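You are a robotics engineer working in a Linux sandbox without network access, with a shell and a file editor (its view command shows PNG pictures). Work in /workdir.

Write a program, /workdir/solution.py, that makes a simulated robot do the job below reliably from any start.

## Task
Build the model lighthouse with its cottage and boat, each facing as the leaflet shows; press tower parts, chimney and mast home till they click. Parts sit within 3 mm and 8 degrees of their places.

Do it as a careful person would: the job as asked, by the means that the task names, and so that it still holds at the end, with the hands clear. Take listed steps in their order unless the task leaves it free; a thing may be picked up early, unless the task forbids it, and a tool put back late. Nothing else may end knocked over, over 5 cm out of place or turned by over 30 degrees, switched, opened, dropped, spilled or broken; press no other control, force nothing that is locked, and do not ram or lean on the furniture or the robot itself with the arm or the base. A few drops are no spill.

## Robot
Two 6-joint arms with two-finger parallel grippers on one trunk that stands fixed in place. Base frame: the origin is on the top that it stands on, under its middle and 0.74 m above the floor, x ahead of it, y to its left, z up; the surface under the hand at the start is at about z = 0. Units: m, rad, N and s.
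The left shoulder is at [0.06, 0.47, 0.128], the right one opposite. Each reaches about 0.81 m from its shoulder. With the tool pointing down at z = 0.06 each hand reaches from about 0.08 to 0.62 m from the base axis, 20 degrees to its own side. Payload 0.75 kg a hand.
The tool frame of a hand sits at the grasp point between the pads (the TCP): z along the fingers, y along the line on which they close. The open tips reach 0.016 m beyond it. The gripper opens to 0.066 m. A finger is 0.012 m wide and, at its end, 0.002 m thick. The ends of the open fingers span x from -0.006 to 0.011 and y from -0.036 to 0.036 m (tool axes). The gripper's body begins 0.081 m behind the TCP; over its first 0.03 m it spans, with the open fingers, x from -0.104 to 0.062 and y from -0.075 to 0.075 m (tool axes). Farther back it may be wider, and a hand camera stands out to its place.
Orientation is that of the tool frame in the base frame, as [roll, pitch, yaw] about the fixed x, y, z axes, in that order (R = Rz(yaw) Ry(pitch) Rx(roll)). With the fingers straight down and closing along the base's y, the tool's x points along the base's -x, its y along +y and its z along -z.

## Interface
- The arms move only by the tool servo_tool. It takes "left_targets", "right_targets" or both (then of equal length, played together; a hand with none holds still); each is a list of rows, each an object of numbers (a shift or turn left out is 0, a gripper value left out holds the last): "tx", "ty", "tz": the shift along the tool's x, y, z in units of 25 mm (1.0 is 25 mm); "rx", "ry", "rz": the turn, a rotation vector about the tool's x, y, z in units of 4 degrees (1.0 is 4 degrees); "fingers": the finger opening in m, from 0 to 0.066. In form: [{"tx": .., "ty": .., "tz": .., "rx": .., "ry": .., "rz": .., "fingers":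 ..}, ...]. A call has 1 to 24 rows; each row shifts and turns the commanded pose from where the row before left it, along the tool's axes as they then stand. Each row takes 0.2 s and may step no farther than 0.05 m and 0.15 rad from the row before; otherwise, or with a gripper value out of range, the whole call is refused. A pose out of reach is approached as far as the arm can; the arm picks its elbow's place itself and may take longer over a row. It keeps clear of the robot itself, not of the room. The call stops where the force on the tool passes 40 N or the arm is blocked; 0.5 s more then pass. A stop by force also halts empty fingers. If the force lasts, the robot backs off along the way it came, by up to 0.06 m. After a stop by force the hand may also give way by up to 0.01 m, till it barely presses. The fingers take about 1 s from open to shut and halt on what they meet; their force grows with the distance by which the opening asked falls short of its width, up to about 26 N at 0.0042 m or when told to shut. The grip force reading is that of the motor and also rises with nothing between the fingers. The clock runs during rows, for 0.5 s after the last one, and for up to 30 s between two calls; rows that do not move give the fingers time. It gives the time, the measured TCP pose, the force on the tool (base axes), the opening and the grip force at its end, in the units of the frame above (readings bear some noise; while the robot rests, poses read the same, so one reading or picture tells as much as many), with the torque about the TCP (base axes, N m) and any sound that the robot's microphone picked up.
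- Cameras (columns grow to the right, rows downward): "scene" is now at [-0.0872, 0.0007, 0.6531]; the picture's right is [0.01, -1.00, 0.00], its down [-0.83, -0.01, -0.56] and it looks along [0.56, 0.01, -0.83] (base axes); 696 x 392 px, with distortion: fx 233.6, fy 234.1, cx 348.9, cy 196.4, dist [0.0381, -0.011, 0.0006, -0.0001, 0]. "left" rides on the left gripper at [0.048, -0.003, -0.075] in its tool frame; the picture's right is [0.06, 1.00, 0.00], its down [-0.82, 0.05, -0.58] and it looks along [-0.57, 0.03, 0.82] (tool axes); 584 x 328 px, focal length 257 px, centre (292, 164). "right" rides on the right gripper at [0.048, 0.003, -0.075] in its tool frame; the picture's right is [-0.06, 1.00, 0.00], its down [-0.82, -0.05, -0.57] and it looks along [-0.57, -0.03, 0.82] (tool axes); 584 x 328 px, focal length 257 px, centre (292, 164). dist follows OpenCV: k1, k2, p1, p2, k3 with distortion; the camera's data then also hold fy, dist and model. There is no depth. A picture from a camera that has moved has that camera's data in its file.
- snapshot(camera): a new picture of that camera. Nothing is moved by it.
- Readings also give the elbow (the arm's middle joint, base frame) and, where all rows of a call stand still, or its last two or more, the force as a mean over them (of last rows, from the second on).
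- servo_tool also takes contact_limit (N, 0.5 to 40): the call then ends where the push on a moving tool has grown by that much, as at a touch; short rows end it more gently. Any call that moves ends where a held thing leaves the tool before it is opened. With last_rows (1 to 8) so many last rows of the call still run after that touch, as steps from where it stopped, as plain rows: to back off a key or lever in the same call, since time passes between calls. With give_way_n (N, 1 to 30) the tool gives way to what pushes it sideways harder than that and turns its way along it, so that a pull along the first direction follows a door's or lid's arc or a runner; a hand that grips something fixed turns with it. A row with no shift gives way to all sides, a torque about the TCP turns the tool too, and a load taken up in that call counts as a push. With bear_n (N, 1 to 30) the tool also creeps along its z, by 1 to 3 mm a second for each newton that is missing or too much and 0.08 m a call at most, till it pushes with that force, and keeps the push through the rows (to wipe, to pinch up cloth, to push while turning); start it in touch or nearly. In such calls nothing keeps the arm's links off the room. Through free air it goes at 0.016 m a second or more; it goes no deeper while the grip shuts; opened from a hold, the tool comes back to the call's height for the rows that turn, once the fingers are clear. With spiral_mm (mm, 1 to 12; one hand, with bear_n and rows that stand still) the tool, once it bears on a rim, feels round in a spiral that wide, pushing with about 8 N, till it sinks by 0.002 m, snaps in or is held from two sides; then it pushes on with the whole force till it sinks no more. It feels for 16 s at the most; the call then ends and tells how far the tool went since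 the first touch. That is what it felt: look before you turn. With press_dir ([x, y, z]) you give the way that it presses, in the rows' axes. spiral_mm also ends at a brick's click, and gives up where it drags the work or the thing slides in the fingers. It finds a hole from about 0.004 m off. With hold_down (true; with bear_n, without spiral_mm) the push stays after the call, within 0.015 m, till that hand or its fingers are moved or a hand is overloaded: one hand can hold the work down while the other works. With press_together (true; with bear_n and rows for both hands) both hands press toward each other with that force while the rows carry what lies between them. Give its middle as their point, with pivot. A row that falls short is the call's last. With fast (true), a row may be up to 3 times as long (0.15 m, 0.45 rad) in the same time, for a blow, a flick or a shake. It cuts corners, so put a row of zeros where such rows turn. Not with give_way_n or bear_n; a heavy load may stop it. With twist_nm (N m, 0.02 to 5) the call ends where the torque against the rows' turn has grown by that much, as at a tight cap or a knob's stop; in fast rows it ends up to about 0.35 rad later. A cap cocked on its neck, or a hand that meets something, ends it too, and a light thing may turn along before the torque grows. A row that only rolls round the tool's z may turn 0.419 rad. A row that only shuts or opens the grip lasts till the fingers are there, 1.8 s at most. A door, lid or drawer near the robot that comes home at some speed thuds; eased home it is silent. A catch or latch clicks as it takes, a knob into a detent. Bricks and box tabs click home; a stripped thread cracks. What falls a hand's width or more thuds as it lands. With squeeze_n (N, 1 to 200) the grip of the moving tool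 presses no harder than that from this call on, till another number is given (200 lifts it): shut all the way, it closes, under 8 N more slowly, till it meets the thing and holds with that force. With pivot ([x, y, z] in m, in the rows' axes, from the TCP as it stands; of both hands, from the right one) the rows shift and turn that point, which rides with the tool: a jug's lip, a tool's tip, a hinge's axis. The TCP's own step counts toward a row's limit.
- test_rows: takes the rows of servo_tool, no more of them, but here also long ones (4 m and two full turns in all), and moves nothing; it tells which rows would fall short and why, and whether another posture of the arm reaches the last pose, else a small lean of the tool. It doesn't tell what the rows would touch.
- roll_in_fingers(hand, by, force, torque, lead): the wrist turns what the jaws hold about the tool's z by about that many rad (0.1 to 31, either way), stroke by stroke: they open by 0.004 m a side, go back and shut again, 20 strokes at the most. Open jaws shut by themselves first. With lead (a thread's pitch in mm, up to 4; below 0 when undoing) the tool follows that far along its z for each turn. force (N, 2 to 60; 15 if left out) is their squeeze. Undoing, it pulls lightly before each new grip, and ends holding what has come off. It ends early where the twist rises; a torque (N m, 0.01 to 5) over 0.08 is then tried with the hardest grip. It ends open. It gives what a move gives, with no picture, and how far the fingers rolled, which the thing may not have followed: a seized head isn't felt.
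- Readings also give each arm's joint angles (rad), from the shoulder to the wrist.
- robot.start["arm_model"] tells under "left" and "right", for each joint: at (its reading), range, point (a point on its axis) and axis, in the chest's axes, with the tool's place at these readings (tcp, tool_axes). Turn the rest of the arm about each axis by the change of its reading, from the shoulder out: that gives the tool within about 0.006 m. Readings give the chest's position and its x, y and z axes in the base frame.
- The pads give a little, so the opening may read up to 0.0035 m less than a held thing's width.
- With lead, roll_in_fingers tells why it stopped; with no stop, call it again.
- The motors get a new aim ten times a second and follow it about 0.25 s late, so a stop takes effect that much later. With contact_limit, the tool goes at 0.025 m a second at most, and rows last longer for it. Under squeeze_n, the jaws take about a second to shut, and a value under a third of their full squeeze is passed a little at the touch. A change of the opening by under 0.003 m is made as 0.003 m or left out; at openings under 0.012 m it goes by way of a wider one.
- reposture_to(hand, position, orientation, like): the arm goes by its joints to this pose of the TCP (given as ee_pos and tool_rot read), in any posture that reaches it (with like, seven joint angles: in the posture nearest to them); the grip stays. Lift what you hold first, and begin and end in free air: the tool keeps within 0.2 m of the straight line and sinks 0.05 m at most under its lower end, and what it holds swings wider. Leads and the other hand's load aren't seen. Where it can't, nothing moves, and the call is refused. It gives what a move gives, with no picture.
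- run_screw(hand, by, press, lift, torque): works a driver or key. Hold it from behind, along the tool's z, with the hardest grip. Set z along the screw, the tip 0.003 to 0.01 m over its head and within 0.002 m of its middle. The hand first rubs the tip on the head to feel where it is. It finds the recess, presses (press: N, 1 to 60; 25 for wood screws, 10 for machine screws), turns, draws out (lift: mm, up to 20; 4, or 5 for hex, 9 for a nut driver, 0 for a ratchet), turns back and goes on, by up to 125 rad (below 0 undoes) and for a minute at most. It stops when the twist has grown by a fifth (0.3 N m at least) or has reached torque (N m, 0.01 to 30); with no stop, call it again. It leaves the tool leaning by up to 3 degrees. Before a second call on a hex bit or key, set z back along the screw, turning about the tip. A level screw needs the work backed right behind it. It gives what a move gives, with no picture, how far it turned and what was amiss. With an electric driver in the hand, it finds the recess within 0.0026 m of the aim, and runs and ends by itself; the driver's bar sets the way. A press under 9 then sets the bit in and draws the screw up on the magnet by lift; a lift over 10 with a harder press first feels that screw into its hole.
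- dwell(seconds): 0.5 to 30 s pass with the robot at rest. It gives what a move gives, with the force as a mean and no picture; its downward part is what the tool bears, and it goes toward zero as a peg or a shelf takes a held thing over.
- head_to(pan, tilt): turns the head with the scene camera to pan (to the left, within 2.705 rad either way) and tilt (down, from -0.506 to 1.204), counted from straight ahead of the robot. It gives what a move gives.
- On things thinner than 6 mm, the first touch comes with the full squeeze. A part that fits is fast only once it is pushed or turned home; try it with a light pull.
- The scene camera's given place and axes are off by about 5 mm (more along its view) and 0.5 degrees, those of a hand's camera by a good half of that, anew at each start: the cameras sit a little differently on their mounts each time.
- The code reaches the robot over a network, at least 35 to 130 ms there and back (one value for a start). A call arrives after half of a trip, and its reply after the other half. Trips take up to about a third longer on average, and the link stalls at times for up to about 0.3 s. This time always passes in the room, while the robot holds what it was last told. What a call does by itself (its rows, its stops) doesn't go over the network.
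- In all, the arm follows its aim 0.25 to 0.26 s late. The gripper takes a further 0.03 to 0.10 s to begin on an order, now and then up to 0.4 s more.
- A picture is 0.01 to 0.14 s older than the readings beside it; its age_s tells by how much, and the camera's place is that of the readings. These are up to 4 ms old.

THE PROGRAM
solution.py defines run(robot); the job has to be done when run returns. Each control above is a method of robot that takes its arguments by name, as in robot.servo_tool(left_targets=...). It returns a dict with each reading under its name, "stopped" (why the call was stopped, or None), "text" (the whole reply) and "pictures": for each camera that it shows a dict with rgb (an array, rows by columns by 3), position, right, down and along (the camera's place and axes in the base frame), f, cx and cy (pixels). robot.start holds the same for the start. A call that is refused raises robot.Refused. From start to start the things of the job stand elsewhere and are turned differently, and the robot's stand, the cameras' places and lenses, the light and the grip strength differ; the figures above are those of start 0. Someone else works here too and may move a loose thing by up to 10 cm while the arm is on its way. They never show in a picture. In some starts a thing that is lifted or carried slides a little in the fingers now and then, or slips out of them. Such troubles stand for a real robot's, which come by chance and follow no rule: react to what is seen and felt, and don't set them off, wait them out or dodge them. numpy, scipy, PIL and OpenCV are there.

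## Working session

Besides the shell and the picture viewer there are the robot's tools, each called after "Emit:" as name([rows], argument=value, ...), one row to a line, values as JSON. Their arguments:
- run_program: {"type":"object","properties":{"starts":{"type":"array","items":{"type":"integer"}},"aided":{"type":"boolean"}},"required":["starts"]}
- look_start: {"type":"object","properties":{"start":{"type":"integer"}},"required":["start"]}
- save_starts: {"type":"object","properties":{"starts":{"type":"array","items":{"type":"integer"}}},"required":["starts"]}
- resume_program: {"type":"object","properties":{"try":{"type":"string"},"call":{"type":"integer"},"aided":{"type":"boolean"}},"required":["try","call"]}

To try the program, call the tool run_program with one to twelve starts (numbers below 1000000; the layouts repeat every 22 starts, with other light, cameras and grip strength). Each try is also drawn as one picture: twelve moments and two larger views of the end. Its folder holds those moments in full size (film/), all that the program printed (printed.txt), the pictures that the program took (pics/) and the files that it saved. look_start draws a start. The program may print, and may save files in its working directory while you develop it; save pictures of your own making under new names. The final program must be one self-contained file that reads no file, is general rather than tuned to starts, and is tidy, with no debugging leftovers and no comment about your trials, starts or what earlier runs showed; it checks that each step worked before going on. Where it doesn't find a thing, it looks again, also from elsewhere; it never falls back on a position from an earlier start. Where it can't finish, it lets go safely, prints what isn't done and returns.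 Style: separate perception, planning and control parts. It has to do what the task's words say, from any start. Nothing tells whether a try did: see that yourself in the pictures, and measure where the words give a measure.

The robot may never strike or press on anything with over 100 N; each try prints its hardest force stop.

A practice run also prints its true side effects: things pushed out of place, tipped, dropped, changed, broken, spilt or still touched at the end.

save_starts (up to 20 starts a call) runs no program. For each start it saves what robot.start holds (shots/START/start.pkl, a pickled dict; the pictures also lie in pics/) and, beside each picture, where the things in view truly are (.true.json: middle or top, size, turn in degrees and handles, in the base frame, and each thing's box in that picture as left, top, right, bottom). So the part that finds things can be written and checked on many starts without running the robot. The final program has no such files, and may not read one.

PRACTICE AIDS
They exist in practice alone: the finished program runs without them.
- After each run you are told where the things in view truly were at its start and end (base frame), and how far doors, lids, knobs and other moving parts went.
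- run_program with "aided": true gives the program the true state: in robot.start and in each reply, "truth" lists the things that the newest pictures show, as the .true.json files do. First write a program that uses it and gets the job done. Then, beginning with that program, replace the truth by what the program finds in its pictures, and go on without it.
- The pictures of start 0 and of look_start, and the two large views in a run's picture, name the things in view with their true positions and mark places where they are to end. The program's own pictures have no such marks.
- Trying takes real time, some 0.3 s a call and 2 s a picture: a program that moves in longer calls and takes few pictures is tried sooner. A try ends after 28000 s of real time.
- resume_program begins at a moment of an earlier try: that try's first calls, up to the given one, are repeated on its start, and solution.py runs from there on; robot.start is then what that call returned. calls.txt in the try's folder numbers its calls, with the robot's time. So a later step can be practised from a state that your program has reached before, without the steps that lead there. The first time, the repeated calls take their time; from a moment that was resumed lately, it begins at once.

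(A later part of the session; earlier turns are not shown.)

Emit:
run_program(starts=[163,169,176,180,184,185,189,191,193,194,196,197])

```text
start 163: the program ran to its end; ended at 2164 s after 1455 calls; force stops 0; side effects: none; picture: runs/056_start163/film.png
truly, at the start (base frame, m): model island middle [0.516, -0.018, 0.02], turned 14.0 degrees; model beacon middle [0.631, -0.293, 0.02], turned 95.0 degrees; model cottage middle [0.449, 0.21, 0.022], turned 99.0 degrees; cottage roof middle [0.432, 0.348, 0.023], turned -93.0 degrees; model fishing boat middle [0.531, 0.311, 0.018], turned 0.0 degrees; wheelhouse middle [0.632, 0.236, 0.014], turned 97.0 degrees; tower foot middle [0.431, -0.237, 0.028], turned 80.0 degrees; wide red tower ring middle [0.539, -0.384, 0.026], turned 95.0 degrees; wide white tower ring middle [0.62, -0.217, 0.026], turned 95.0 degrees; narrow red tower ring middle [0.527, -0.3, 0.026], turned 95.0 degrees; narrow white tower ring middle [0.638, -0.371, 0.026], turned 95.0 degrees; tower gallery middle [0.439, -0.392, 0.015], turned 95.0 degrees; lantern glass middle [0.432, -0.312, 0.023], turned 95.0 degrees; lantern dome middle [0.525, -0.219, 0.024], turned 95.0 degrees; model chimney middle [0.601, 0.11, 0.007], turned -58.0 degrees; model mast middle [0.644, 0.206, 0.036], turned 89.0 degrees
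truly, at the end (base frame, m): model island middle [0.515, -0.019, 0.02], turned 15.0 degrees; model cottage middle [0.531, 0.021, 0.047], turned 15.0 degrees; cottage roof middle [0.531, 0.021, 0.077], turned 15.0 degrees; model fishing boat middle [0.588, -0.044, 0.03], turned 16.0 degrees; wheelhouse middle [0.569, -0.05, 0.044], turned -74.0 degrees; tower foot middle [0.447, -0.018, 0.054], turned 15.0 degrees; wide red tower ring middle [0.447, -0.018, 0.09], turned 149.0 degrees; wide white tower ring middle [0.446, -0.018, 0.124], turned 119.0 degrees; narrow red tower ring middle [0.446, -0.018, 0.158], turned 148.0 degrees; narrow white tower ring middle [0.446, -0.018, 0.192], turned 149.0 degrees; tower gallery middle [0.446, -0.018, 0.215], turned 180.0 degrees; lantern glass middle [0.446, -0.018, 0.238], turned 174.0 degrees; lantern dome middle [0.446, -0.018, 0.27], turned 149.0 degrees; model chimney middle [0.547, 0.025, 0.095], turned 114.0 degrees; model mast middle [0.6, -0.04, 0.066], turned -26.0 degrees; blue t-shirt middle [0.301, -0.555, 0.039], its own corners (two of the hem, then the upper outer ends) [[0.297, -0.478, 0.007], [0.328, -0.561, 0.002], [0.201, -0.575, 0.001], [0.373, -0.499, 0.003]], the middle of its top edge [0.226, -0.616, 0.007], 15% lying open
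Trying again: no arm can bring the glass to its place
Trying again: the fingers don't get hold of the glass
The model is built.
calls 1455 real 3348

start 169: the program ran to its end; ended at 2048 s after 1490 calls; force stops 0; side effects: none; picture: runs/056_start169/film.png
truly, at the start (base frame, m): model island middle [0.57, -0.06, 0.02], turned 90.0 degrees; model beacon middle [0.685, -0.344, 0.02], turned 87.0 degrees; model cottage middle [0.462, 0.169, 0.022], turned -70.0 degrees; cottage roof middle [0.471, 0.312, 0.023], turned -34.0 degrees; model fishing boat middle [0.574, 0.209, 0.018], turned -177.0 degrees; wheelhouse middle [0.492, 0.232, 0.014], turned -112.0 degrees; tower foot middle [0.495, -0.261, 0.028], turned 72.0 degrees; wide red tower ring middle [0.581, -0.421, 0.026], turned 87.0 degrees; wide white tower ring middle [0.685, -0.267, 0.026], turned 87.0 degrees; narrow red tower ring middle [0.581, -0.336, 0.026], turned 87.0 degrees; narrow white tower ring middle [0.681, -0.422, 0.026], turned 87.0 degrees; tower gallery middle [0.481, -0.416, 0.015], turned 87.0 degrees; lantern glass middle [0.486, -0.336, 0.023], turned 87.0 degrees; lantern dome middle [0.59, -0.257, 0.024], turned 87.0 degrees; model chimney middle [0.562, 0.079, 0.007], turned -42.0 degrees; model mast middle [0.69, 0.16, 0.036], turned 90.0 degrees
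truly, at the end (base frame, m): model island middle [0.57, -0.06, 0.02], turned 90.0 degrees; model cottage middle [0.536, -0.034, 0.047], turned 91.0 degrees; cottage roof middle [0.535, -0.034, 0.077], turned 91.0 degrees; model fishing boat middle [0.612, 0.005, 0.03], turned 90.0 degrees; wheelhouse middle [0.612, -0.014, 0.044], turned -180.0 degrees; tower foot middle [0.552, -0.126, 0.054], turned 91.0 degrees; wide red tower ring middle [0.552, -0.126, 0.09], turned 146.0 degrees; wide white tower ring middle [0.552, -0.126, 0.124], turned 99.0 degrees; narrow red tower ring middle [0.552, -0.126, 0.158], turned 67.0 degrees; narrow white tower ring middle [0.552, -0.126, 0.193], turned 116.0 degrees; tower gallery middle [0.552, -0.126, 0.216], turned 177.0 degrees; lantern glass middle [0.552, -0.126, 0.238], turned -174.0 degrees; lantern dome middle [0.552, -0.126, 0.27], turned 59.0 degrees; model chimney middle [0.535, -0.017, 0.095], turned 157.0 degrees; model mast middle [0.612, 0.018, 0.066], turned 65.0 degrees; blue t-shirt middle [0.351, -0.605, 0.039], its own corners (two of the hem, then the upper outer ends) [[0.347, -0.528, 0.007], [0.378, -0.611, 0.002], [0.251, -0.625, 0.001], [0.423, -0.549, 0.003]], the middle of its top edge [0.276, -0.666, 0.007], 15% lying open
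Trying again: the narrow red ring isn't where it was
Trying again: the cottage doesn't go onto its peg
The model is built.
calls 1490 real 3049

start 176: the program ran to its end; ended at 2214 s after 1502 calls; force stops 0; side effects: none; picture: runs/056_start176/film.png
truly, at the start (base frame, m): model island middle [0.52, -0.01, 0.02], turned 90.0 degrees; model beacon middle [0.637, -0.3, 0.02], turned 91.0 degrees; model cottage middle [0.396, 0.059, 0.018], turned -36.0 degrees; cottage roof middle [0.422, 0.295, 0.023], turned -12.0 degrees; model fishing boat middle [0.528, 0.366, 0.018], turned -128.0 degrees; wheelhouse middle [0.603, 0.241, 0.014], turned -98.0 degrees; tower foot middle [0.441, -0.23, 0.028], turned 76.0 degrees; wide red tower ring middle [0.538, -0.384, 0.026], turned 91.0 degrees; wide white tower ring middle [0.631, -0.223, 0.026], turned 91.0 degrees; narrow red tower ring middle [0.532, -0.299, 0.026], turned 91.0 degrees; narrow white tower ring middle [0.638, -0.378, 0.026], turned 91.0 degrees; tower gallery middle [0.438, -0.385, 0.015], turned 91.0 degrees; lantern glass middle [0.437, -0.305, 0.023], turned 91.0 degrees; lantern dome middle [0.536, -0.219, 0.024], turned 91.0 degrees; model chimney middle [0.684, 0.086, 0.007], turned -141.0 degrees; model mast middle [0.627, 0.204, 0.036], turned 89.0 degrees
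truly, at the end (base frame, m): model island middle [0.58, -0.004, 0.02], turned 91.0 degrees; model cottage middle [0.546, 0.022, 0.047], turned 91.0 degrees; cottage roof middle [0.546, 0.022, 0.077], turned 92.0 degrees; model fishing boat middle [0.622, 0.061, 0.03], turned 91.0 degrees; wheelhouse middle [0.622, 0.043, 0.044], turned -89.0 degrees; tower foot middle [0.563, -0.07, 0.054], turned 91.0 degrees; wide red tower ring middle [0.563, -0.07, 0.09], turned 80.0 degrees; wide white tower ring middle [0.563, -0.07, 0.124], turned 81.0 degrees; narrow red tower ring middle [0.563, -0.07, 0.158], turned 68.0 degrees; narrow white tower ring middle [0.563, -0.07, 0.192], turned 82.0 degrees; tower gallery middle [0.563, -0.07, 0.216], turned 24.0 degrees; lantern glass middle [0.563, -0.07, 0.238], turned 7.0 degrees; lantern dome middle [0.563, -0.07, 0.27], turned 26.0 degrees; model chimney middle [0.545, 0.039, 0.095], turned 96.0 degrees; model mast middle [0.622, 0.074, 0.066], turned 39.0 degrees; blue t-shirt middle [0.301, -0.555, 0.039], its own corners (two of the hem, then the upper outer ends) [[0.297, -0.478, 0.007], [0.328, -0.561, 0.002], [0.201, -0.575, 0.001], [0.373, -0.499, 0.003]], the middle of its top edge [0.226, -0.616, 0.007], 15% lying open
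Trying again: the island isn't where it was
Trying again: something is in the way of the left hand
Trying again: something is in the way of the left hand
Trying again: something is in the way of the left hand
Trying again: something is in the way of the left hand
The model is built.
calls 1502 real 3517

start 180: the program ran to its end; ended at 2851 s after 1777 calls; force stops 0; side effects: none; picture: runs/056_start180/film.png
truly, at the start (base frame, m): model island middle [0.446, -0.046, 0.02], turned -93.0 degrees; model beacon middle [0.642, -0.357, 0.02], turned 88.0 degrees; model cottage middle [0.459, 0.157, 0.022], turned 10.0 degrees; cottage roof middle [0.667, 0.23, 0.023], turned -68.0 degrees; model fishing boat middle [0.57, 0.306, 0.018], turned 130.0 degrees; wheelhouse middle [0.465, 0.257, 0.014], turned -128.0 degrees; tower foot middle [0.45, -0.278, 0.028], turned 73.0 degrees; wide red tower ring middle [0.539, -0.436, 0.026], turned 88.0 degrees; wide white tower ring middle [0.64, -0.28, 0.026], turned 88.0 degrees; narrow red tower ring middle [0.537, -0.351, 0.026], turned 88.0 degrees; narrow white tower ring middle [0.639, -0.435, 0.026], turned 88.0 degrees; tower gallery middle [0.439, -0.433, 0.015], turned 88.0 degrees; lantern glass middle [0.442, -0.353, 0.023], turned 88.0 degrees; lantern dome middle [0.545, -0.271, 0.024], turned 88.0 degrees; model chimney middle [0.708, 0.067, 0.007], turned -155.0 degrees; model mast middle [0.64, 0.16, 0.036], turned 90.0 degrees
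truly, at the end (base frame, m): model island middle [0.445, -0.046, 0.02], turned -93.0 degrees; model cottage middle [0.478, -0.073, 0.047], turned -93.0 degrees; cottage roof middle [0.478, -0.072, 0.077], turned -93.0 degrees; model fishing boat middle [0.399, -0.107, 0.03], turned -92.0 degrees; wheelhouse middle [0.4, -0.089, 0.044], turned -92.0 degrees; tower foot middle [0.466, 0.02, 0.054], turned -94.0 degrees; wide red tower ring middle [0.466, 0.02, 0.09], turned 67.0 degrees; wide white tower ring middle [0.466, 0.02, 0.124], turned 105.0 degrees; narrow red tower ring middle [0.466, 0.02, 0.158], turned 75.0 degrees; narrow white tower ring middle [0.466, 0.02, 0.192], turned 97.0 degrees; tower gallery middle [0.466, 0.02, 0.215], turned 16.0 degrees; lantern glass middle [0.466, 0.02, 0.238], turned 18.0 degrees; lantern dome middle [0.466, 0.02, 0.27], turned 26.0 degrees; model chimney middle [0.477, -0.089, 0.095], turned 179.0 degrees; model mast middle [0.399, -0.12, 0.066], turned -1.0 degrees; blue t-shirt middle [0.301, -0.605, 0.039], its own corners (two of the hem, then the upper outer ends) [[0.297, -0.528, 0.007], [0.328, -0.611, 0.002], [0.201, -0.625, 0.001], [0.373, -0.549, 0.003]], the middle of its top edge [0.226, -0.666, 0.007], 15% lying open
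Trying again: the fingers no longer hold the wide red ring properly
Trying again: the fingers no longer hold the roof properly
Trying again: the mast isn't where it was
Trying again: something is in the way of the left hand
Trying again: something is in the way of the left hand
The model is built.
calls 1777 real 4987

start 184: the program ran to its end; ended at 1947 s after 1423 calls; force stops 0; side effects: none; picture: runs/056_start184/film.png
truly, at the start (base frame, m): model island middle [0.504, -0.027, 0.02], turned 179.0 degrees; model beacon middle [0.622, -0.345, 0.02], turned 87.0 degrees; model cottage middle [0.414, 0.214, 0.022], turned 68.0 degrees; cottage roof middle [0.424, 0.323, 0.023], turned -8.0 degrees; model fishing boat middle [0.547, 0.299, 0.018], turned -15.0 degrees; wheelhouse middle [0.477, 0.215, 0.014], turned 137.0 degrees; tower foot middle [0.43, -0.263, 0.028], turned 72.0 degrees; wide red tower ring middle [0.518, -0.423, 0.026], turned 87.0 degrees; wide white tower ring middle [0.62, -0.267, 0.026], turned 87.0 degrees; narrow red tower ring middle [0.517, -0.338, 0.026], turned 87.0 degrees; narrow white tower ring middle [0.618, -0.422, 0.026], turned 87.0 degrees; tower gallery middle [0.418, -0.418, 0.015], turned 87.0 degrees; lantern glass middle [0.422, -0.338, 0.023], turned 87.0 degrees; lantern dome middle [0.526, -0.258, 0.024], turned 87.0 degrees; model chimney middle [0.539, 0.074, 0.007], turned 28.0 degrees; model mast middle [0.64, 0.16, 0.036], turned 90.0 degrees
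truly, at the end (base frame, m): model island middle [0.504, -0.027, 0.02], turned 179.0 degrees; model cottage middle [0.477, -0.06, 0.047], turned 179.0 degrees; cottage roof middle [0.477, -0.06, 0.077], turned 179.0 degrees; model fishing boat middle [0.441, 0.018, 0.03], turned 178.0 degrees; wheelhouse middle [0.46, 0.017, 0.044], turned 88.0 degrees; tower foot middle [0.57, -0.047, 0.054], turned 179.0 degrees; wide red tower ring middle [0.57, -0.047, 0.09], turned 168.0 degrees; wide white tower ring middle [0.57, -0.047, 0.124], turned 78.0 degrees; narrow red tower ring middle [0.57, -0.047, 0.158], turned 30.0 degrees; narrow white tower ring middle [0.57, -0.047, 0.192], turned -160.0 degrees; tower gallery middle [0.57, -0.047, 0.216], turned 9.0 degrees; lantern glass middle [0.57, -0.047, 0.238], turned -151.0 degrees; lantern dome middle [0.57, -0.047, 0.27], turned 20.0 degrees; model chimney middle [0.46, -0.059, 0.095], turned 77.0 degrees; model mast middle [0.428, 0.018, 0.066], turned 59.0 degrees; blue t-shirt middle [0.301, -0.605, 0.039], its own corners (two of the hem, then the upper outer ends) [[0.297, -0.528, 0.007], [0.328, -0.611, 0.002], [0.201, -0.625, 0.001], [0.373, -0.549, 0.003]], the middle of its top edge [0.226, -0.666, 0.007], 15% lying open
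The model is built.
calls 1423 real 2716

start 185: the program ran to its end; ended at 3234 s after 2166 calls; force stops 1, the hardest at 40 N; side effects: none; picture: runs/056_start185/film.png
truly, at the start (base frame, m): model island middle [0.516, -0.018, 0.02], turned 14.0 degrees; model beacon middle [0.631, -0.293, 0.02], turned 95.0 degrees; model cottage middle [0.449, 0.21, 0.022], turned 99.0 degrees; cottage roof middle [0.432, 0.348, 0.023], turned -93.0 degrees; model fishing boat middle [0.531, 0.311, 0.018], turned 0.0 degrees; wheelhouse middle [0.632, 0.236, 0.014], turned 97.0 degrees; tower foot middle [0.431, -0.237, 0.028], turned 80.0 degrees; wide red tower ring middle [0.539, -0.384, 0.026], turned 95.0 degrees; wide white tower ring middle [0.62, -0.216, 0.026], turned 95.0 degrees; narrow red tower ring middle [0.527, -0.299, 0.026], turned 95.0 degrees; narrow white tower ring middle [0.638, -0.37, 0.026], turned 95.0 degrees; tower gallery middle [0.439, -0.392, 0.015], turned 95.0 degrees; lantern glass middle [0.432, -0.312, 0.023], turned 95.0 degrees; lantern dome middle [0.525, -0.219, 0.024], turned 95.0 degrees; model chimney middle [0.601, 0.11, 0.007], turned -58.0 degrees; model mast middle [0.644, 0.206, 0.036], turned 89.0 degrees
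truly, at the end (base frame, m): model island middle [0.514, -0.019, 0.02], turned 14.0 degrees; model cottage middle [0.531, 0.02, 0.047], turned 14.0 degrees; cottage roof middle [0.532, 0.021, 0.077], turned 14.0 degrees; model fishing boat middle [0.587, -0.045, 0.03], turned 15.0 degrees; wheelhouse middle [0.569, -0.05, 0.044], turned 106.0 degrees; tower foot middle [0.446, -0.018, 0.054], turned 15.0 degrees; wide red tower ring middle [0.446, -0.018, 0.09], turned 142.0 degrees; wide white tower ring middle [0.446, -0.018, 0.124], turned 122.0 degrees; narrow red tower ring middle [0.446, -0.018, 0.158], turned 150.0 degrees; narrow white tower ring middle [0.446, -0.018, 0.193], turned 150.0 degrees; tower gallery middle [0.446, -0.018, 0.216], turned -169.0 degrees; lantern glass middle [0.446, -0.018, 0.238], turned -146.0 degrees; lantern dome middle [0.446, -0.018, 0.27], turned 153.0 degrees; model chimney middle [0.548, 0.025, 0.096], turned 12.0 degrees; model mast middle [0.6, -0.041, 0.066], turned -37.0 degrees; blue t-shirt middle [0.301, -0.555, 0.039], its own corners (two of the hem, then the upper outer ends) [[0.297, -0.478, 0.007], [0.328, -0.561, 0.002], [0.201, -0.575, 0.001], [0.373, -0.499, 0.003]], the middle of its top edge [0.226, -0.616, 0.007], 15% lying open
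Trying again: no arm can bring the gallery to its place
Trying again: no arm can bring the gallery to its place
Trying again: no arm can bring the gallery to its place
Trying again: no arm can bring the gallery to its place
Trying again: something is in the way of the left hand
Trying again: something is in the way of the left hand
Trying again: something is in the way of the left hand
Trying again: something is in the way of the left hand
Trying again: something is in the way of the left hand
Trying again: something is in the way of the left hand
Trying again: something is in the way of the left hand
Trying again: the fingers don't get hold of the chimney
Trying again: something is in the way of the right hand
Not done: 1 of the joints gave no click.
calls 2166 real 5260

start 189: the program ran to its end; ended at 2340 s after 1620 calls; force stops 1, the hardest at 40 N; side effects: none; picture: runs/056_start189/film.png
truly, at the start (base frame, m): model island middle [0.503, 0.001, 0.02], turned -18.0 degrees; model beacon middle [0.631, -0.28, 0.02], turned 90.0 degrees; model cottage middle [0.577, 0.206, 0.022], turned 106.0 degrees; cottage roof middle [0.442, 0.284, 0.023], turned 57.0 degrees; model fishing boat middle [0.58, 0.369, 0.018], turned -112.0 degrees; wheelhouse middle [0.611, 0.294, 0.014], turned -166.0 degrees; tower foot middle [0.436, -0.208, 0.028], turned 75.0 degrees; wide red tower ring middle [0.532, -0.363, 0.026], turned 90.0 degrees; wide white tower ring middle [0.626, -0.203, 0.026], turned 90.0 degrees; narrow red tower ring middle [0.526, -0.278, 0.026], turned 90.0 degrees; narrow white tower ring middle [0.632, -0.358, 0.026], turned 90.0 degrees; tower gallery middle [0.432, -0.363, 0.015], turned 90.0 degrees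; lantern glass middle [0.432, -0.283, 0.023], turned 90.0 degrees; lantern dome middle [0.531, -0.198, 0.024], turned 90.0 degrees; model chimney middle [0.667, 0.156, 0.011], turned 6.0 degrees; model mast middle [0.64, 0.21, 0.036], turned 90.0 degrees
truly, at the end (base frame, m): model island middle [0.503, 0.001, 0.02], turned -18.0 degrees; model cottage middle [0.538, 0.025, 0.047], turned -17.0 degrees; cottage roof middle [0.538, 0.026, 0.077], turned -17.0 degrees; model fishing boat middle [0.55, -0.06, 0.03], turned -18.0 degrees; wheelhouse middle [0.532, -0.054, 0.044], turned 72.0 degrees; tower foot middle [0.446, 0.038, 0.054], turned -18.0 degrees; wide red tower ring middle [0.446, 0.038, 0.09], turned 90.0 degrees; wide white tower ring middle [0.446, 0.038, 0.124], turned 82.0 degrees; narrow red tower ring middle [0.446, 0.038, 0.158], turned 71.0 degrees; narrow white tower ring middle [0.446, 0.038, 0.192], turned 90.0 degrees; tower gallery middle [0.446, 0.038, 0.216], turned 34.0 degrees; lantern glass middle [0.446, 0.038, 0.238], turned 8.0 degrees; lantern dome middle [0.446, 0.038, 0.27], turned 22.0 degrees; model chimney middle [0.554, 0.021, 0.095], turned 80.0 degrees; model mast middle [0.562, -0.064, 0.066], turned 42.0 degrees; blue t-shirt middle [0.301, -0.555, 0.039], its own corners (two of the hem, then the upper outer ends) [[0.297, -0.478, 0.007], [0.328, -0.561, 0.002], [0.201, -0.575, 0.001], [0.373, -0.499, 0.003]], the middle of its top edge [0.226, -0.616, 0.007], 15% lying open
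The model is built.
calls 1620 real 3682

start 191: the program ran to its end; ended at 1837 s after 1347 calls; force stops 0; side effects: none; picture: runs/056_start191/film.png
truly, at the start (base frame, m): model island middle [0.57, -0.06, 0.02], turned 90.0 degrees; model beacon middle [0.685, -0.344, 0.02], turned 87.0 degrees; model cottage middle [0.462, 0.169, 0.022], turned -70.0 degrees; cottage roof middle [0.471, 0.312, 0.023], turned -34.0 degrees; model fishing boat middle [0.574, 0.209, 0.018], turned -177.0 degrees; wheelhouse middle [0.492, 0.232, 0.014], turned -112.0 degrees; tower foot middle [0.495, -0.261, 0.028], turned 72.0 degrees; wide red tower ring middle [0.581, -0.421, 0.026], turned 87.0 degrees; wide white tower ring middle [0.685, -0.267, 0.026], turned 87.0 degrees; narrow red tower ring middle [0.581, -0.336, 0.026], turned 87.0 degrees; narrow white tower ring middle [0.681, -0.422, 0.026], turned 87.0 degrees; tower gallery middle [0.481, -0.416, 0.015], turned 87.0 degrees; lantern glass middle [0.486, -0.336, 0.023], turned 87.0 degrees; lantern dome middle [0.59, -0.257, 0.024], turned 87.0 degrees; model chimney middle [0.562, 0.079, 0.007], turned -42.0 degrees; model mast middle [0.69, 0.16, 0.036], turned 90.0 degrees
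truly, at the end (base frame, m): model island middle [0.569, -0.06, 0.02], turned 90.0 degrees; model cottage middle [0.535, -0.035, 0.047], turned 90.0 degrees; cottage roof middle [0.535, -0.035, 0.077], turned 90.0 degrees; model fishing boat middle [0.612, 0.004, 0.03], turned 90.0 degrees; wheelhouse middle [0.612, -0.015, 0.044], turned -90.0 degrees; tower foot middle [0.551, -0.126, 0.054], turned 90.0 degrees; wide red tower ring middle [0.551, -0.126, 0.09], turned 116.0 degrees; wide white tower ring middle [0.551, -0.126, 0.124], turned 99.0 degrees; narrow red tower ring middle [0.551, -0.126, 0.158], turned 114.0 degrees; narrow white tower ring middle [0.551, -0.126, 0.192], turned 116.0 degrees; tower gallery middle [0.551, -0.126, 0.215], turned 177.0 degrees; lantern glass middle [0.551, -0.126, 0.238], turned -169.0 degrees; lantern dome middle [0.551, -0.126, 0.27], turned 129.0 degrees; model chimney middle [0.535, -0.018, 0.095], turned 108.0 degrees; model mast middle [0.612, 0.017, 0.066], turned 64.0 degrees; blue t-shirt middle [0.351, -0.605, 0.039], its own corners (two of the hem, then the upper outer ends) [[0.347, -0.528, 0.007], [0.378, -0.611, 0.002], [0.251, -0.625, 0.001], [0.423, -0.549, 0.003]], the middle of its top edge [0.276, -0.666, 0.007], 15% lying open
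The model is built.
calls 1347 real 2890

start 193: the program ran to its end; ended at 2297 s after 1562 calls; force stops 0; side effects: none; picture: runs/056_start193/film.png
truly, at the start (base frame, m): model island middle [0.44, -0.046, 0.02], turned -93.0 degrees; model beacon middle [0.636, -0.383, 0.02], turned 91.0 degrees; model cottage middle [0.586, 0.141, 0.022], turned 66.0 degrees; cottage roof middle [0.428, 0.242, 0.023], turned -14.0 degrees; model fishing boat middle [0.521, 0.246, 0.018], turned -80.0 degrees; wheelhouse middle [0.554, 0.313, 0.014], turned 141.0 degrees; tower foot middle [0.44, -0.313, 0.028], turned 76.0 degrees; wide red tower ring middle [0.537, -0.467, 0.026], turned 91.0 degrees; wide white tower ring middle [0.63, -0.306, 0.026], turned 91.0 degrees; narrow red tower ring middle [0.531, -0.382, 0.026], turned 91.0 degrees; tower gallery middle [0.437, -0.468, 0.015], turned 91.0 degrees; lantern glass middle [0.436, -0.388, 0.023], turned 91.0 degrees; lantern dome middle [0.535, -0.302, 0.024], turned 91.0 degrees; model chimney middle [0.669, 0.037, 0.007], turned -3.0 degrees; model mast middle [0.64, 0.16, 0.036], turned 90.0 degrees; lighthouse leaflet middle [0.205, -0.01, 0.133], turned 101.0 degrees
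truly, at the end (base frame, m): model island middle [0.44, -0.044, 0.02], turned -94.0 degrees; model cottage middle [0.472, -0.072, 0.047], turned -94.0 degrees; cottage roof middle [0.472, -0.072, 0.077], turned -94.0 degrees; model fishing boat middle [0.392, -0.105, 0.03], turned -94.0 degrees; wheelhouse middle [0.393, -0.086, 0.044], turned 176.0 degrees; tower foot middle [0.462, 0.02, 0.054], turned -93.0 degrees; wide red tower ring middle [0.462, 0.02, 0.09], turned 176.0 degrees; wide white tower ring middle [0.462, 0.02, 0.124], turned 137.0 degrees; narrow red tower ring middle [0.462, 0.02, 0.158], turned 167.0 degrees; narrow white tower ring middle [0.462, 0.02, 0.192], turned 165.0 degrees; tower gallery middle [0.462, 0.02, 0.215], turned 177.0 degrees; lantern glass middle [0.462, 0.02, 0.238], turned -133.0 degrees; lantern dome middle [0.462, 0.02, 0.27], turned -156.0 degrees; model chimney middle [0.471, -0.089, 0.095], turned 135.0 degrees; model mast middle [0.391, -0.118, 0.066], turned 30.0 degrees; blue t-shirt middle [0.301, -0.605, 0.039], its own corners (two of the hem, then the upper outer ends) [[0.297, -0.528, 0.007], [0.328, -0.611, 0.002], [0.201, -0.625, 0.001], [0.373, -0.549, 0.003]], the middle of its top edge [0.226, -0.666, 0.007], 15% lying open
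Trying again: the glass isn't where it was
The model is built.
calls 1562 real 3500

start 194: the program ran to its end; ended at 2266 s after 1586 calls; force stops 0; side effects: none; picture: runs/056_start194/film.png
truly, at the start (base frame, m): model island middle [0.507, 0.039, 0.02], turned 159.0 degrees; model beacon middle [0.605, -0.237, 0.02], turned 88.0 degrees; model cottage middle [0.453, 0.261, 0.022], turned 100.0 degrees; cottage roof middle [0.556, 0.428, 0.023], turned 12.0 degrees; model fishing boat middle [0.568, 0.349, 0.018], turned 5.0 degrees; wheelhouse middle [0.514, 0.291, 0.014], turned -65.0 degrees; tower foot middle [0.413, -0.159, 0.028], turned 73.0 degrees; wide red tower ring middle [0.503, -0.317, 0.026], turned 88.0 degrees; wide white tower ring middle [0.603, -0.16, 0.026], turned 88.0 degrees; narrow red tower ring middle [0.5, -0.232, 0.026], turned 88.0 degrees; narrow white tower ring middle [0.603, -0.315, 0.026], turned 88.0 degrees; tower gallery middle [0.403, -0.314, 0.015], turned 88.0 degrees; lantern glass middle [0.405, -0.234, 0.023], turned 88.0 degrees; lantern dome middle [0.508, -0.152, 0.024], turned 88.0 degrees; model chimney middle [0.486, 0.185, 0.006], turned -102.0 degrees; model mast middle [0.648, 0.261, 0.036], turned 90.0 degrees
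truly, at the end (base frame, m): model island middle [0.507, 0.039, 0.02], turned 158.0 degrees; model cottage middle [0.47, 0.017, 0.047], turned 158.0 degrees; cottage roof middle [0.469, 0.017, 0.077], turned 158.0 degrees; model fishing boat middle [0.462, 0.102, 0.03], turned 158.0 degrees; wheelhouse middle [0.48, 0.095, 0.044], turned -112.0 degrees; tower foot middle [0.561, -0.002, 0.054], turned 158.0 degrees; wide red tower ring middle [0.561, -0.003, 0.09], turned 36.0 degrees; wide white tower ring middle [0.561, -0.003, 0.124], turned 67.0 degrees; narrow red tower ring middle [0.561, -0.003, 0.158], turned 14.0 degrees; narrow white tower ring middle [0.561, -0.003, 0.192], turned 36.0 degrees; tower gallery middle [0.561, -0.003, 0.216], turned -9.0 degrees; lantern glass middle [0.561, -0.003, 0.238], turned -4.0 degrees; lantern dome middle [0.561, -0.003, 0.27], turned 11.0 degrees; model chimney middle [0.454, 0.024, 0.095], turned -179.0 degrees; model mast middle [0.45, 0.107, 0.066], turned 68.0 degrees; blue t-shirt middle [0.301, -0.505, 0.039], its own corners (two of the hem, then the upper outer ends) [[0.297, -0.428, 0.007], [0.328, -0.511, 0.002], [0.201, -0.525, 0.001], [0.373, -0.449, 0.003]], the middle of its top edge [0.226, -0.566, 0.007], 15% lying open
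Trying again: something is in the way of the right hand
Trying again: the chimney isn't where it was
The model is built.
calls 1586 real 3316

start 196: the program ran to its end; ended at 2083 s after 1490 calls; force stops 0; side effects: none; picture: runs/056_start196/film.png
truly, at the start (base frame, m): model island middle [0.526, -0.002, 0.02], turned 12.0 degrees; model beacon middle [0.666, -0.266, 0.02], turned 92.0 degrees; model cottage middle [0.42, 0.143, 0.018], turned -27.0 degrees; cottage roof middle [0.544, 0.372, 0.023], turned 144.0 degrees; model fishing boat middle [0.632, 0.427, 0.018], turned -138.0 degrees; wheelhouse middle [0.587, 0.302, 0.014], turned 167.0 degrees; tower foot middle [0.47, -0.199, 0.028], turned 77.0 degrees; wide red tower ring middle [0.569, -0.352, 0.026], turned 92.0 degrees; wide white tower ring middle [0.659, -0.189, 0.026], turned 92.0 degrees; narrow red tower ring middle [0.561, -0.267, 0.026], turned 92.0 degrees; narrow white tower ring middle [0.668, -0.344, 0.026], turned 92.0 degrees; tower gallery middle [0.469, -0.354, 0.015], turned 92.0 degrees; lantern glass middle [0.467, -0.274, 0.023], turned 92.0 degrees; lantern dome middle [0.564, -0.187, 0.024], turned 92.0 degrees; model chimney middle [0.571, 0.161, 0.007], turned 46.0 degrees; model mast middle [0.64, 0.26, 0.036], turned 90.0 degrees
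truly, at the end (base frame, m): model island middle [0.526, -0.002, 0.02], turned 12.0 degrees; model cottage middle [0.544, 0.037, 0.047], turned 12.0 degrees; cottage roof middle [0.543, 0.037, 0.077], turned 11.0 degrees; model fishing boat middle [0.597, -0.03, 0.03], turned 11.0 degrees; wheelhouse middle [0.579, -0.034, 0.044], turned 99.0 degrees; tower foot middle [0.458, 0.001, 0.054], turned 13.0 degrees; wide red tower ring middle [0.458, 0.001, 0.09], turned 111.0 degrees; wide white tower ring middle [0.458, 0.001, 0.124], turned 117.0 degrees; narrow red tower ring middle [0.458, 0.001, 0.158], turned 88.0 degrees; narrow white tower ring middle [0.458, 0.001, 0.192], turned 107.0 degrees; tower gallery middle [0.458, 0.001, 0.215], turned 35.0 degrees; lantern glass middle [0.458, 0.001, 0.238], turned 37.0 degrees; lantern dome middle [0.458, 0.001, 0.27], turned 74.0 degrees; model chimney middle [0.56, 0.04, 0.095], turned 131.0 degrees; model mast middle [0.61, -0.028, 0.066], turned 12.0 degrees; blue t-shirt middle [0.301, -0.505, 0.039], its own corners (two of the hem, then the upper outer ends) [[0.297, -0.428, 0.007], [0.328, -0.511, 0.002], [0.201, -0.525, 0.001], [0.373, -0.449, 0.003]], the middle of its top edge [0.226, -0.566, 0.007], 15% lying open
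Trying again: the boat isn't where it was
The model is built.
calls 1490 real 3344

start 197: the program ran to its end; ended at 1775 s after 1300 calls; force stops 0; side effects: none; picture: runs/056_start197/film.png
truly, at the start (base frame, m): model island middle [0.494, 0.003, 0.02], turned 94.0 degrees; model beacon middle [0.617, -0.303, 0.02], turned 90.0 degrees; model cottage middle [0.653, 0.105, 0.018], turned -36.0 degrees; cottage roof middle [0.479, 0.379, 0.023], turned -86.0 degrees; model fishing boat middle [0.57, 0.362, 0.018], turned 106.0 degrees; wheelhouse middle [0.586, 0.286, 0.014], turned -7.0 degrees; tower foot middle [0.421, -0.232, 0.028], turned 75.0 degrees; wide red tower ring middle [0.517, -0.386, 0.026], turned 90.0 degrees; wide white tower ring middle [0.611, -0.226, 0.026], turned 90.0 degrees; narrow red tower ring middle [0.512, -0.301, 0.026], turned 90.0 degrees; narrow white tower ring middle [0.617, -0.381, 0.026], turned 90.0 degrees; tower gallery middle [0.417, -0.387, 0.015], turned 90.0 degrees; lantern glass middle [0.417, -0.307, 0.023], turned 90.0 degrees; lantern dome middle [0.516, -0.221, 0.024], turned 90.0 degrees; model chimney middle [0.678, 0.037, 0.007], turned -176.0 degrees; model mast middle [0.642, 0.218, 0.036], turned 90.0 degrees
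truly, at the end (base frame, m): model island middle [0.494, 0.003, 0.02], turned 94.0 degrees; model cottage middle [0.458, 0.027, 0.047], turned 94.0 degrees; cottage roof middle [0.458, 0.027, 0.077], turned 94.0 degrees; model fishing boat middle [0.532, 0.07, 0.03], turned 94.0 degrees; wheelhouse middle [0.533, 0.052, 0.044], turned 4.0 degrees; tower foot middle [0.48, -0.064, 0.054], turned 94.0 degrees; wide red tower ring middle [0.48, -0.064, 0.09], turned 123.0 degrees; wide white tower ring middle [0.48, -0.063, 0.124], turned 117.0 degrees; narrow red tower ring middle [0.48, -0.063, 0.158], turned 139.0 degrees; narrow white tower ring middle [0.48, -0.063, 0.192], turned 114.0 degrees; tower gallery middle [0.48, -0.063, 0.215], turned 174.0 degrees; lantern glass middle [0.48, -0.063, 0.238], turned 47.0 degrees; lantern dome middle [0.48, -0.063, 0.27], turned 66.0 degrees; model chimney middle [0.457, 0.044, 0.095], turned 82.0 degrees; model mast middle [0.531, 0.083, 0.066], turned 73.0 degrees; blue t-shirt middle [0.301, -0.555, 0.039], its own corners (two of the hem, then the upper outer ends) [[0.297, -0.478, 0.007], [0.328, -0.561, 0.002], [0.201, -0.575, 0.001], [0.373, -0.499, 0.003]], the middle of its top edge [0.226, -0.616, 0.007], 15% lying open
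The model is built.
calls 1300 real 2624
```

```bash
cd /workdir && python3 dev/sm.py 056_start185 | cut -c1-220 | tail -70
```

```text
  792 glass R39 x0 p18  snap
  827 inspect glass   beaco@831:.14! True [-0.2 0.2 -0.1 | 0.2 -0.2 0.1] [-0.2 0.2 -0.1 | 0.2 -0.2 0.1] owed 1
  836 press again wrr  
  836 wrr R-65 x0 p6  snap [0.0 -0.0 0.0 | 0.0 -0.0 -0.0]
  869 dome R35 > 34 x1 p0 
  915 inspect dome   True [0.4 -0.5 1.1 | -0.1 0.9 0.1]
  924 press again dome  
  924 dome R44 x0 p12  snap
  955 examine cottage   0.71 m721 0.70 m3007 True
  964 cottage L35 > 36 x1 p9 
  1015 inspect cottage   True [-0.6 0.1 -0.1 | -0.7 -0.7 0.3] [-0.6 0.1 -0.1 | -0.7 -0.7 0.3]
  1026 examine roof   0.65 m3790 True
  1032 roof L20   [T1051 something is in the way of the left hand]
  1051 back off  
  1058 examine roof   0.61 m3968 True
  1062 roof L10   [T1080 something is in the way of the left hand]
  1080 back off  
  1087 examine roof   0.65 m4029 True
  1091 roof L20   [T1111 something is in the way of the left hand]
  1111 back off  
  1118 examine roof   0.58 0.61 m8340 True
  1126 roof L10   [T1146 something is in the way of the left hand]
  1146 back off  
  1153 examine roof   0.70 m4336 True
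  1156 roof L10   [T1176 something is in the way of the left hand]
  1176 back off  
  1183 examine roof   0.55 0.60 m9102 True
  1191 roof L30   [T1210 something is in the way of the left hand]
  1210 back off  
  1217 examine roof   0.61 m4003 True
  1221 roof L30   [T1243 something is in the way of the left hand]
  1243 back off  
  1250 examine roof   0.57 0.60 m8426 True
  1258 roof L0 > DOWN 0  
  1307 examine roof   0.70 m5400 True
  1310 roof L35 > 34 x1 p9 
  1368 inspect roof   True [-0.5 0.5 0.5 | -0.1 0.3 -0.5] [-0.5 0.5 0.5 | -0.1 0.3 -0.5]
  1376 chimney L-35 > 55 x1 p30 
  1438 inspect chimney   True [0.7 -0.5 1.5 | -0.5 -0.9 -0.1]
  1447 press again chimney  
  1447 chimney L36 top x1 p30 
  1498 inspect chimney   True [1.0 -0.6 1.3 | -0.4 -0.8 0.0] [1.0 -0.6 1.3 | -0.4 -0.8 0.0] owed 1
  1507 press again chimney  
  1507 chimney L35   [T1527 the fingers don't get hold of the chimney]
  1527 back off   [0.7 -0.3 1.0 | -0.0 0.0 -0.0] owed 1
  1534 press again chimney  
  1534 chimney L-35 x0 p30  [-0.0 -0.0 0.0 | 0.0 -0.0 0.0] owed 1
  1591 examine boat   0.49 0.63 m8123 True
  1599 boat L5 > DOWN 5  
  1646 examine boat   0.45 0.45 m5929 True
  1654 boat R37 > 37 x1 p9  boat@1662:.27 boat@1665:.24 boat@1669:.26
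  1709 inspect boat   cotta@1718:.39 True [-0.1 -0.7 0.4 | -0.9 -0.1 0.5] [-0.1 -0.7 0.4 | -0.9 -0.1 0.5]
  1718 wheelhouse L20 pinch > DOWN 20  
  1769 examine wheelhouse   0.70 True
  1773 wheelhouse R37   [T1789 something is in the way of the right hand]
  1789 back off  
  1796 examine wheelhouse   0.61 True
  1800 wheelhouse R10 > DOWN 10  
  1854 examine wheelhouse   0.72 True
  1858 wheelhouse R28 > 26 x3 p9  boat@1891:.37
  1921 inspect wheelhouse   True [-0.3 0.2 0.7 | 1.9 -0.4 1.2] [-0.3 0.2 0.7 | 1.9 -0.4 1.2]
  1930 mast L25 > DOWN 25  
  1980 examine mast   0.68 True
  1984 mast R30 > 31 x3 p27  [T2086 stopped in row 2 (right hand): the force on the tool passed its limit ]
  2094 inspect mast   True [-0.3 -0.2 1.9 | 0.8 0.3 0.0]
  2103 press again mast  
  2103 mast R40 top x1 p12  snap
  2137 review   NOSIT[0.2 -0.1 1.9 | 4.3 -4.4 0.2]
  2148 inspect wheelhouse   True [0.5 -0.1 0.5 | 0.6 -1.6 0.7] [0.5 -0.1 0.5 | 0.6 -1.6 0.7]
  2156 review  
```

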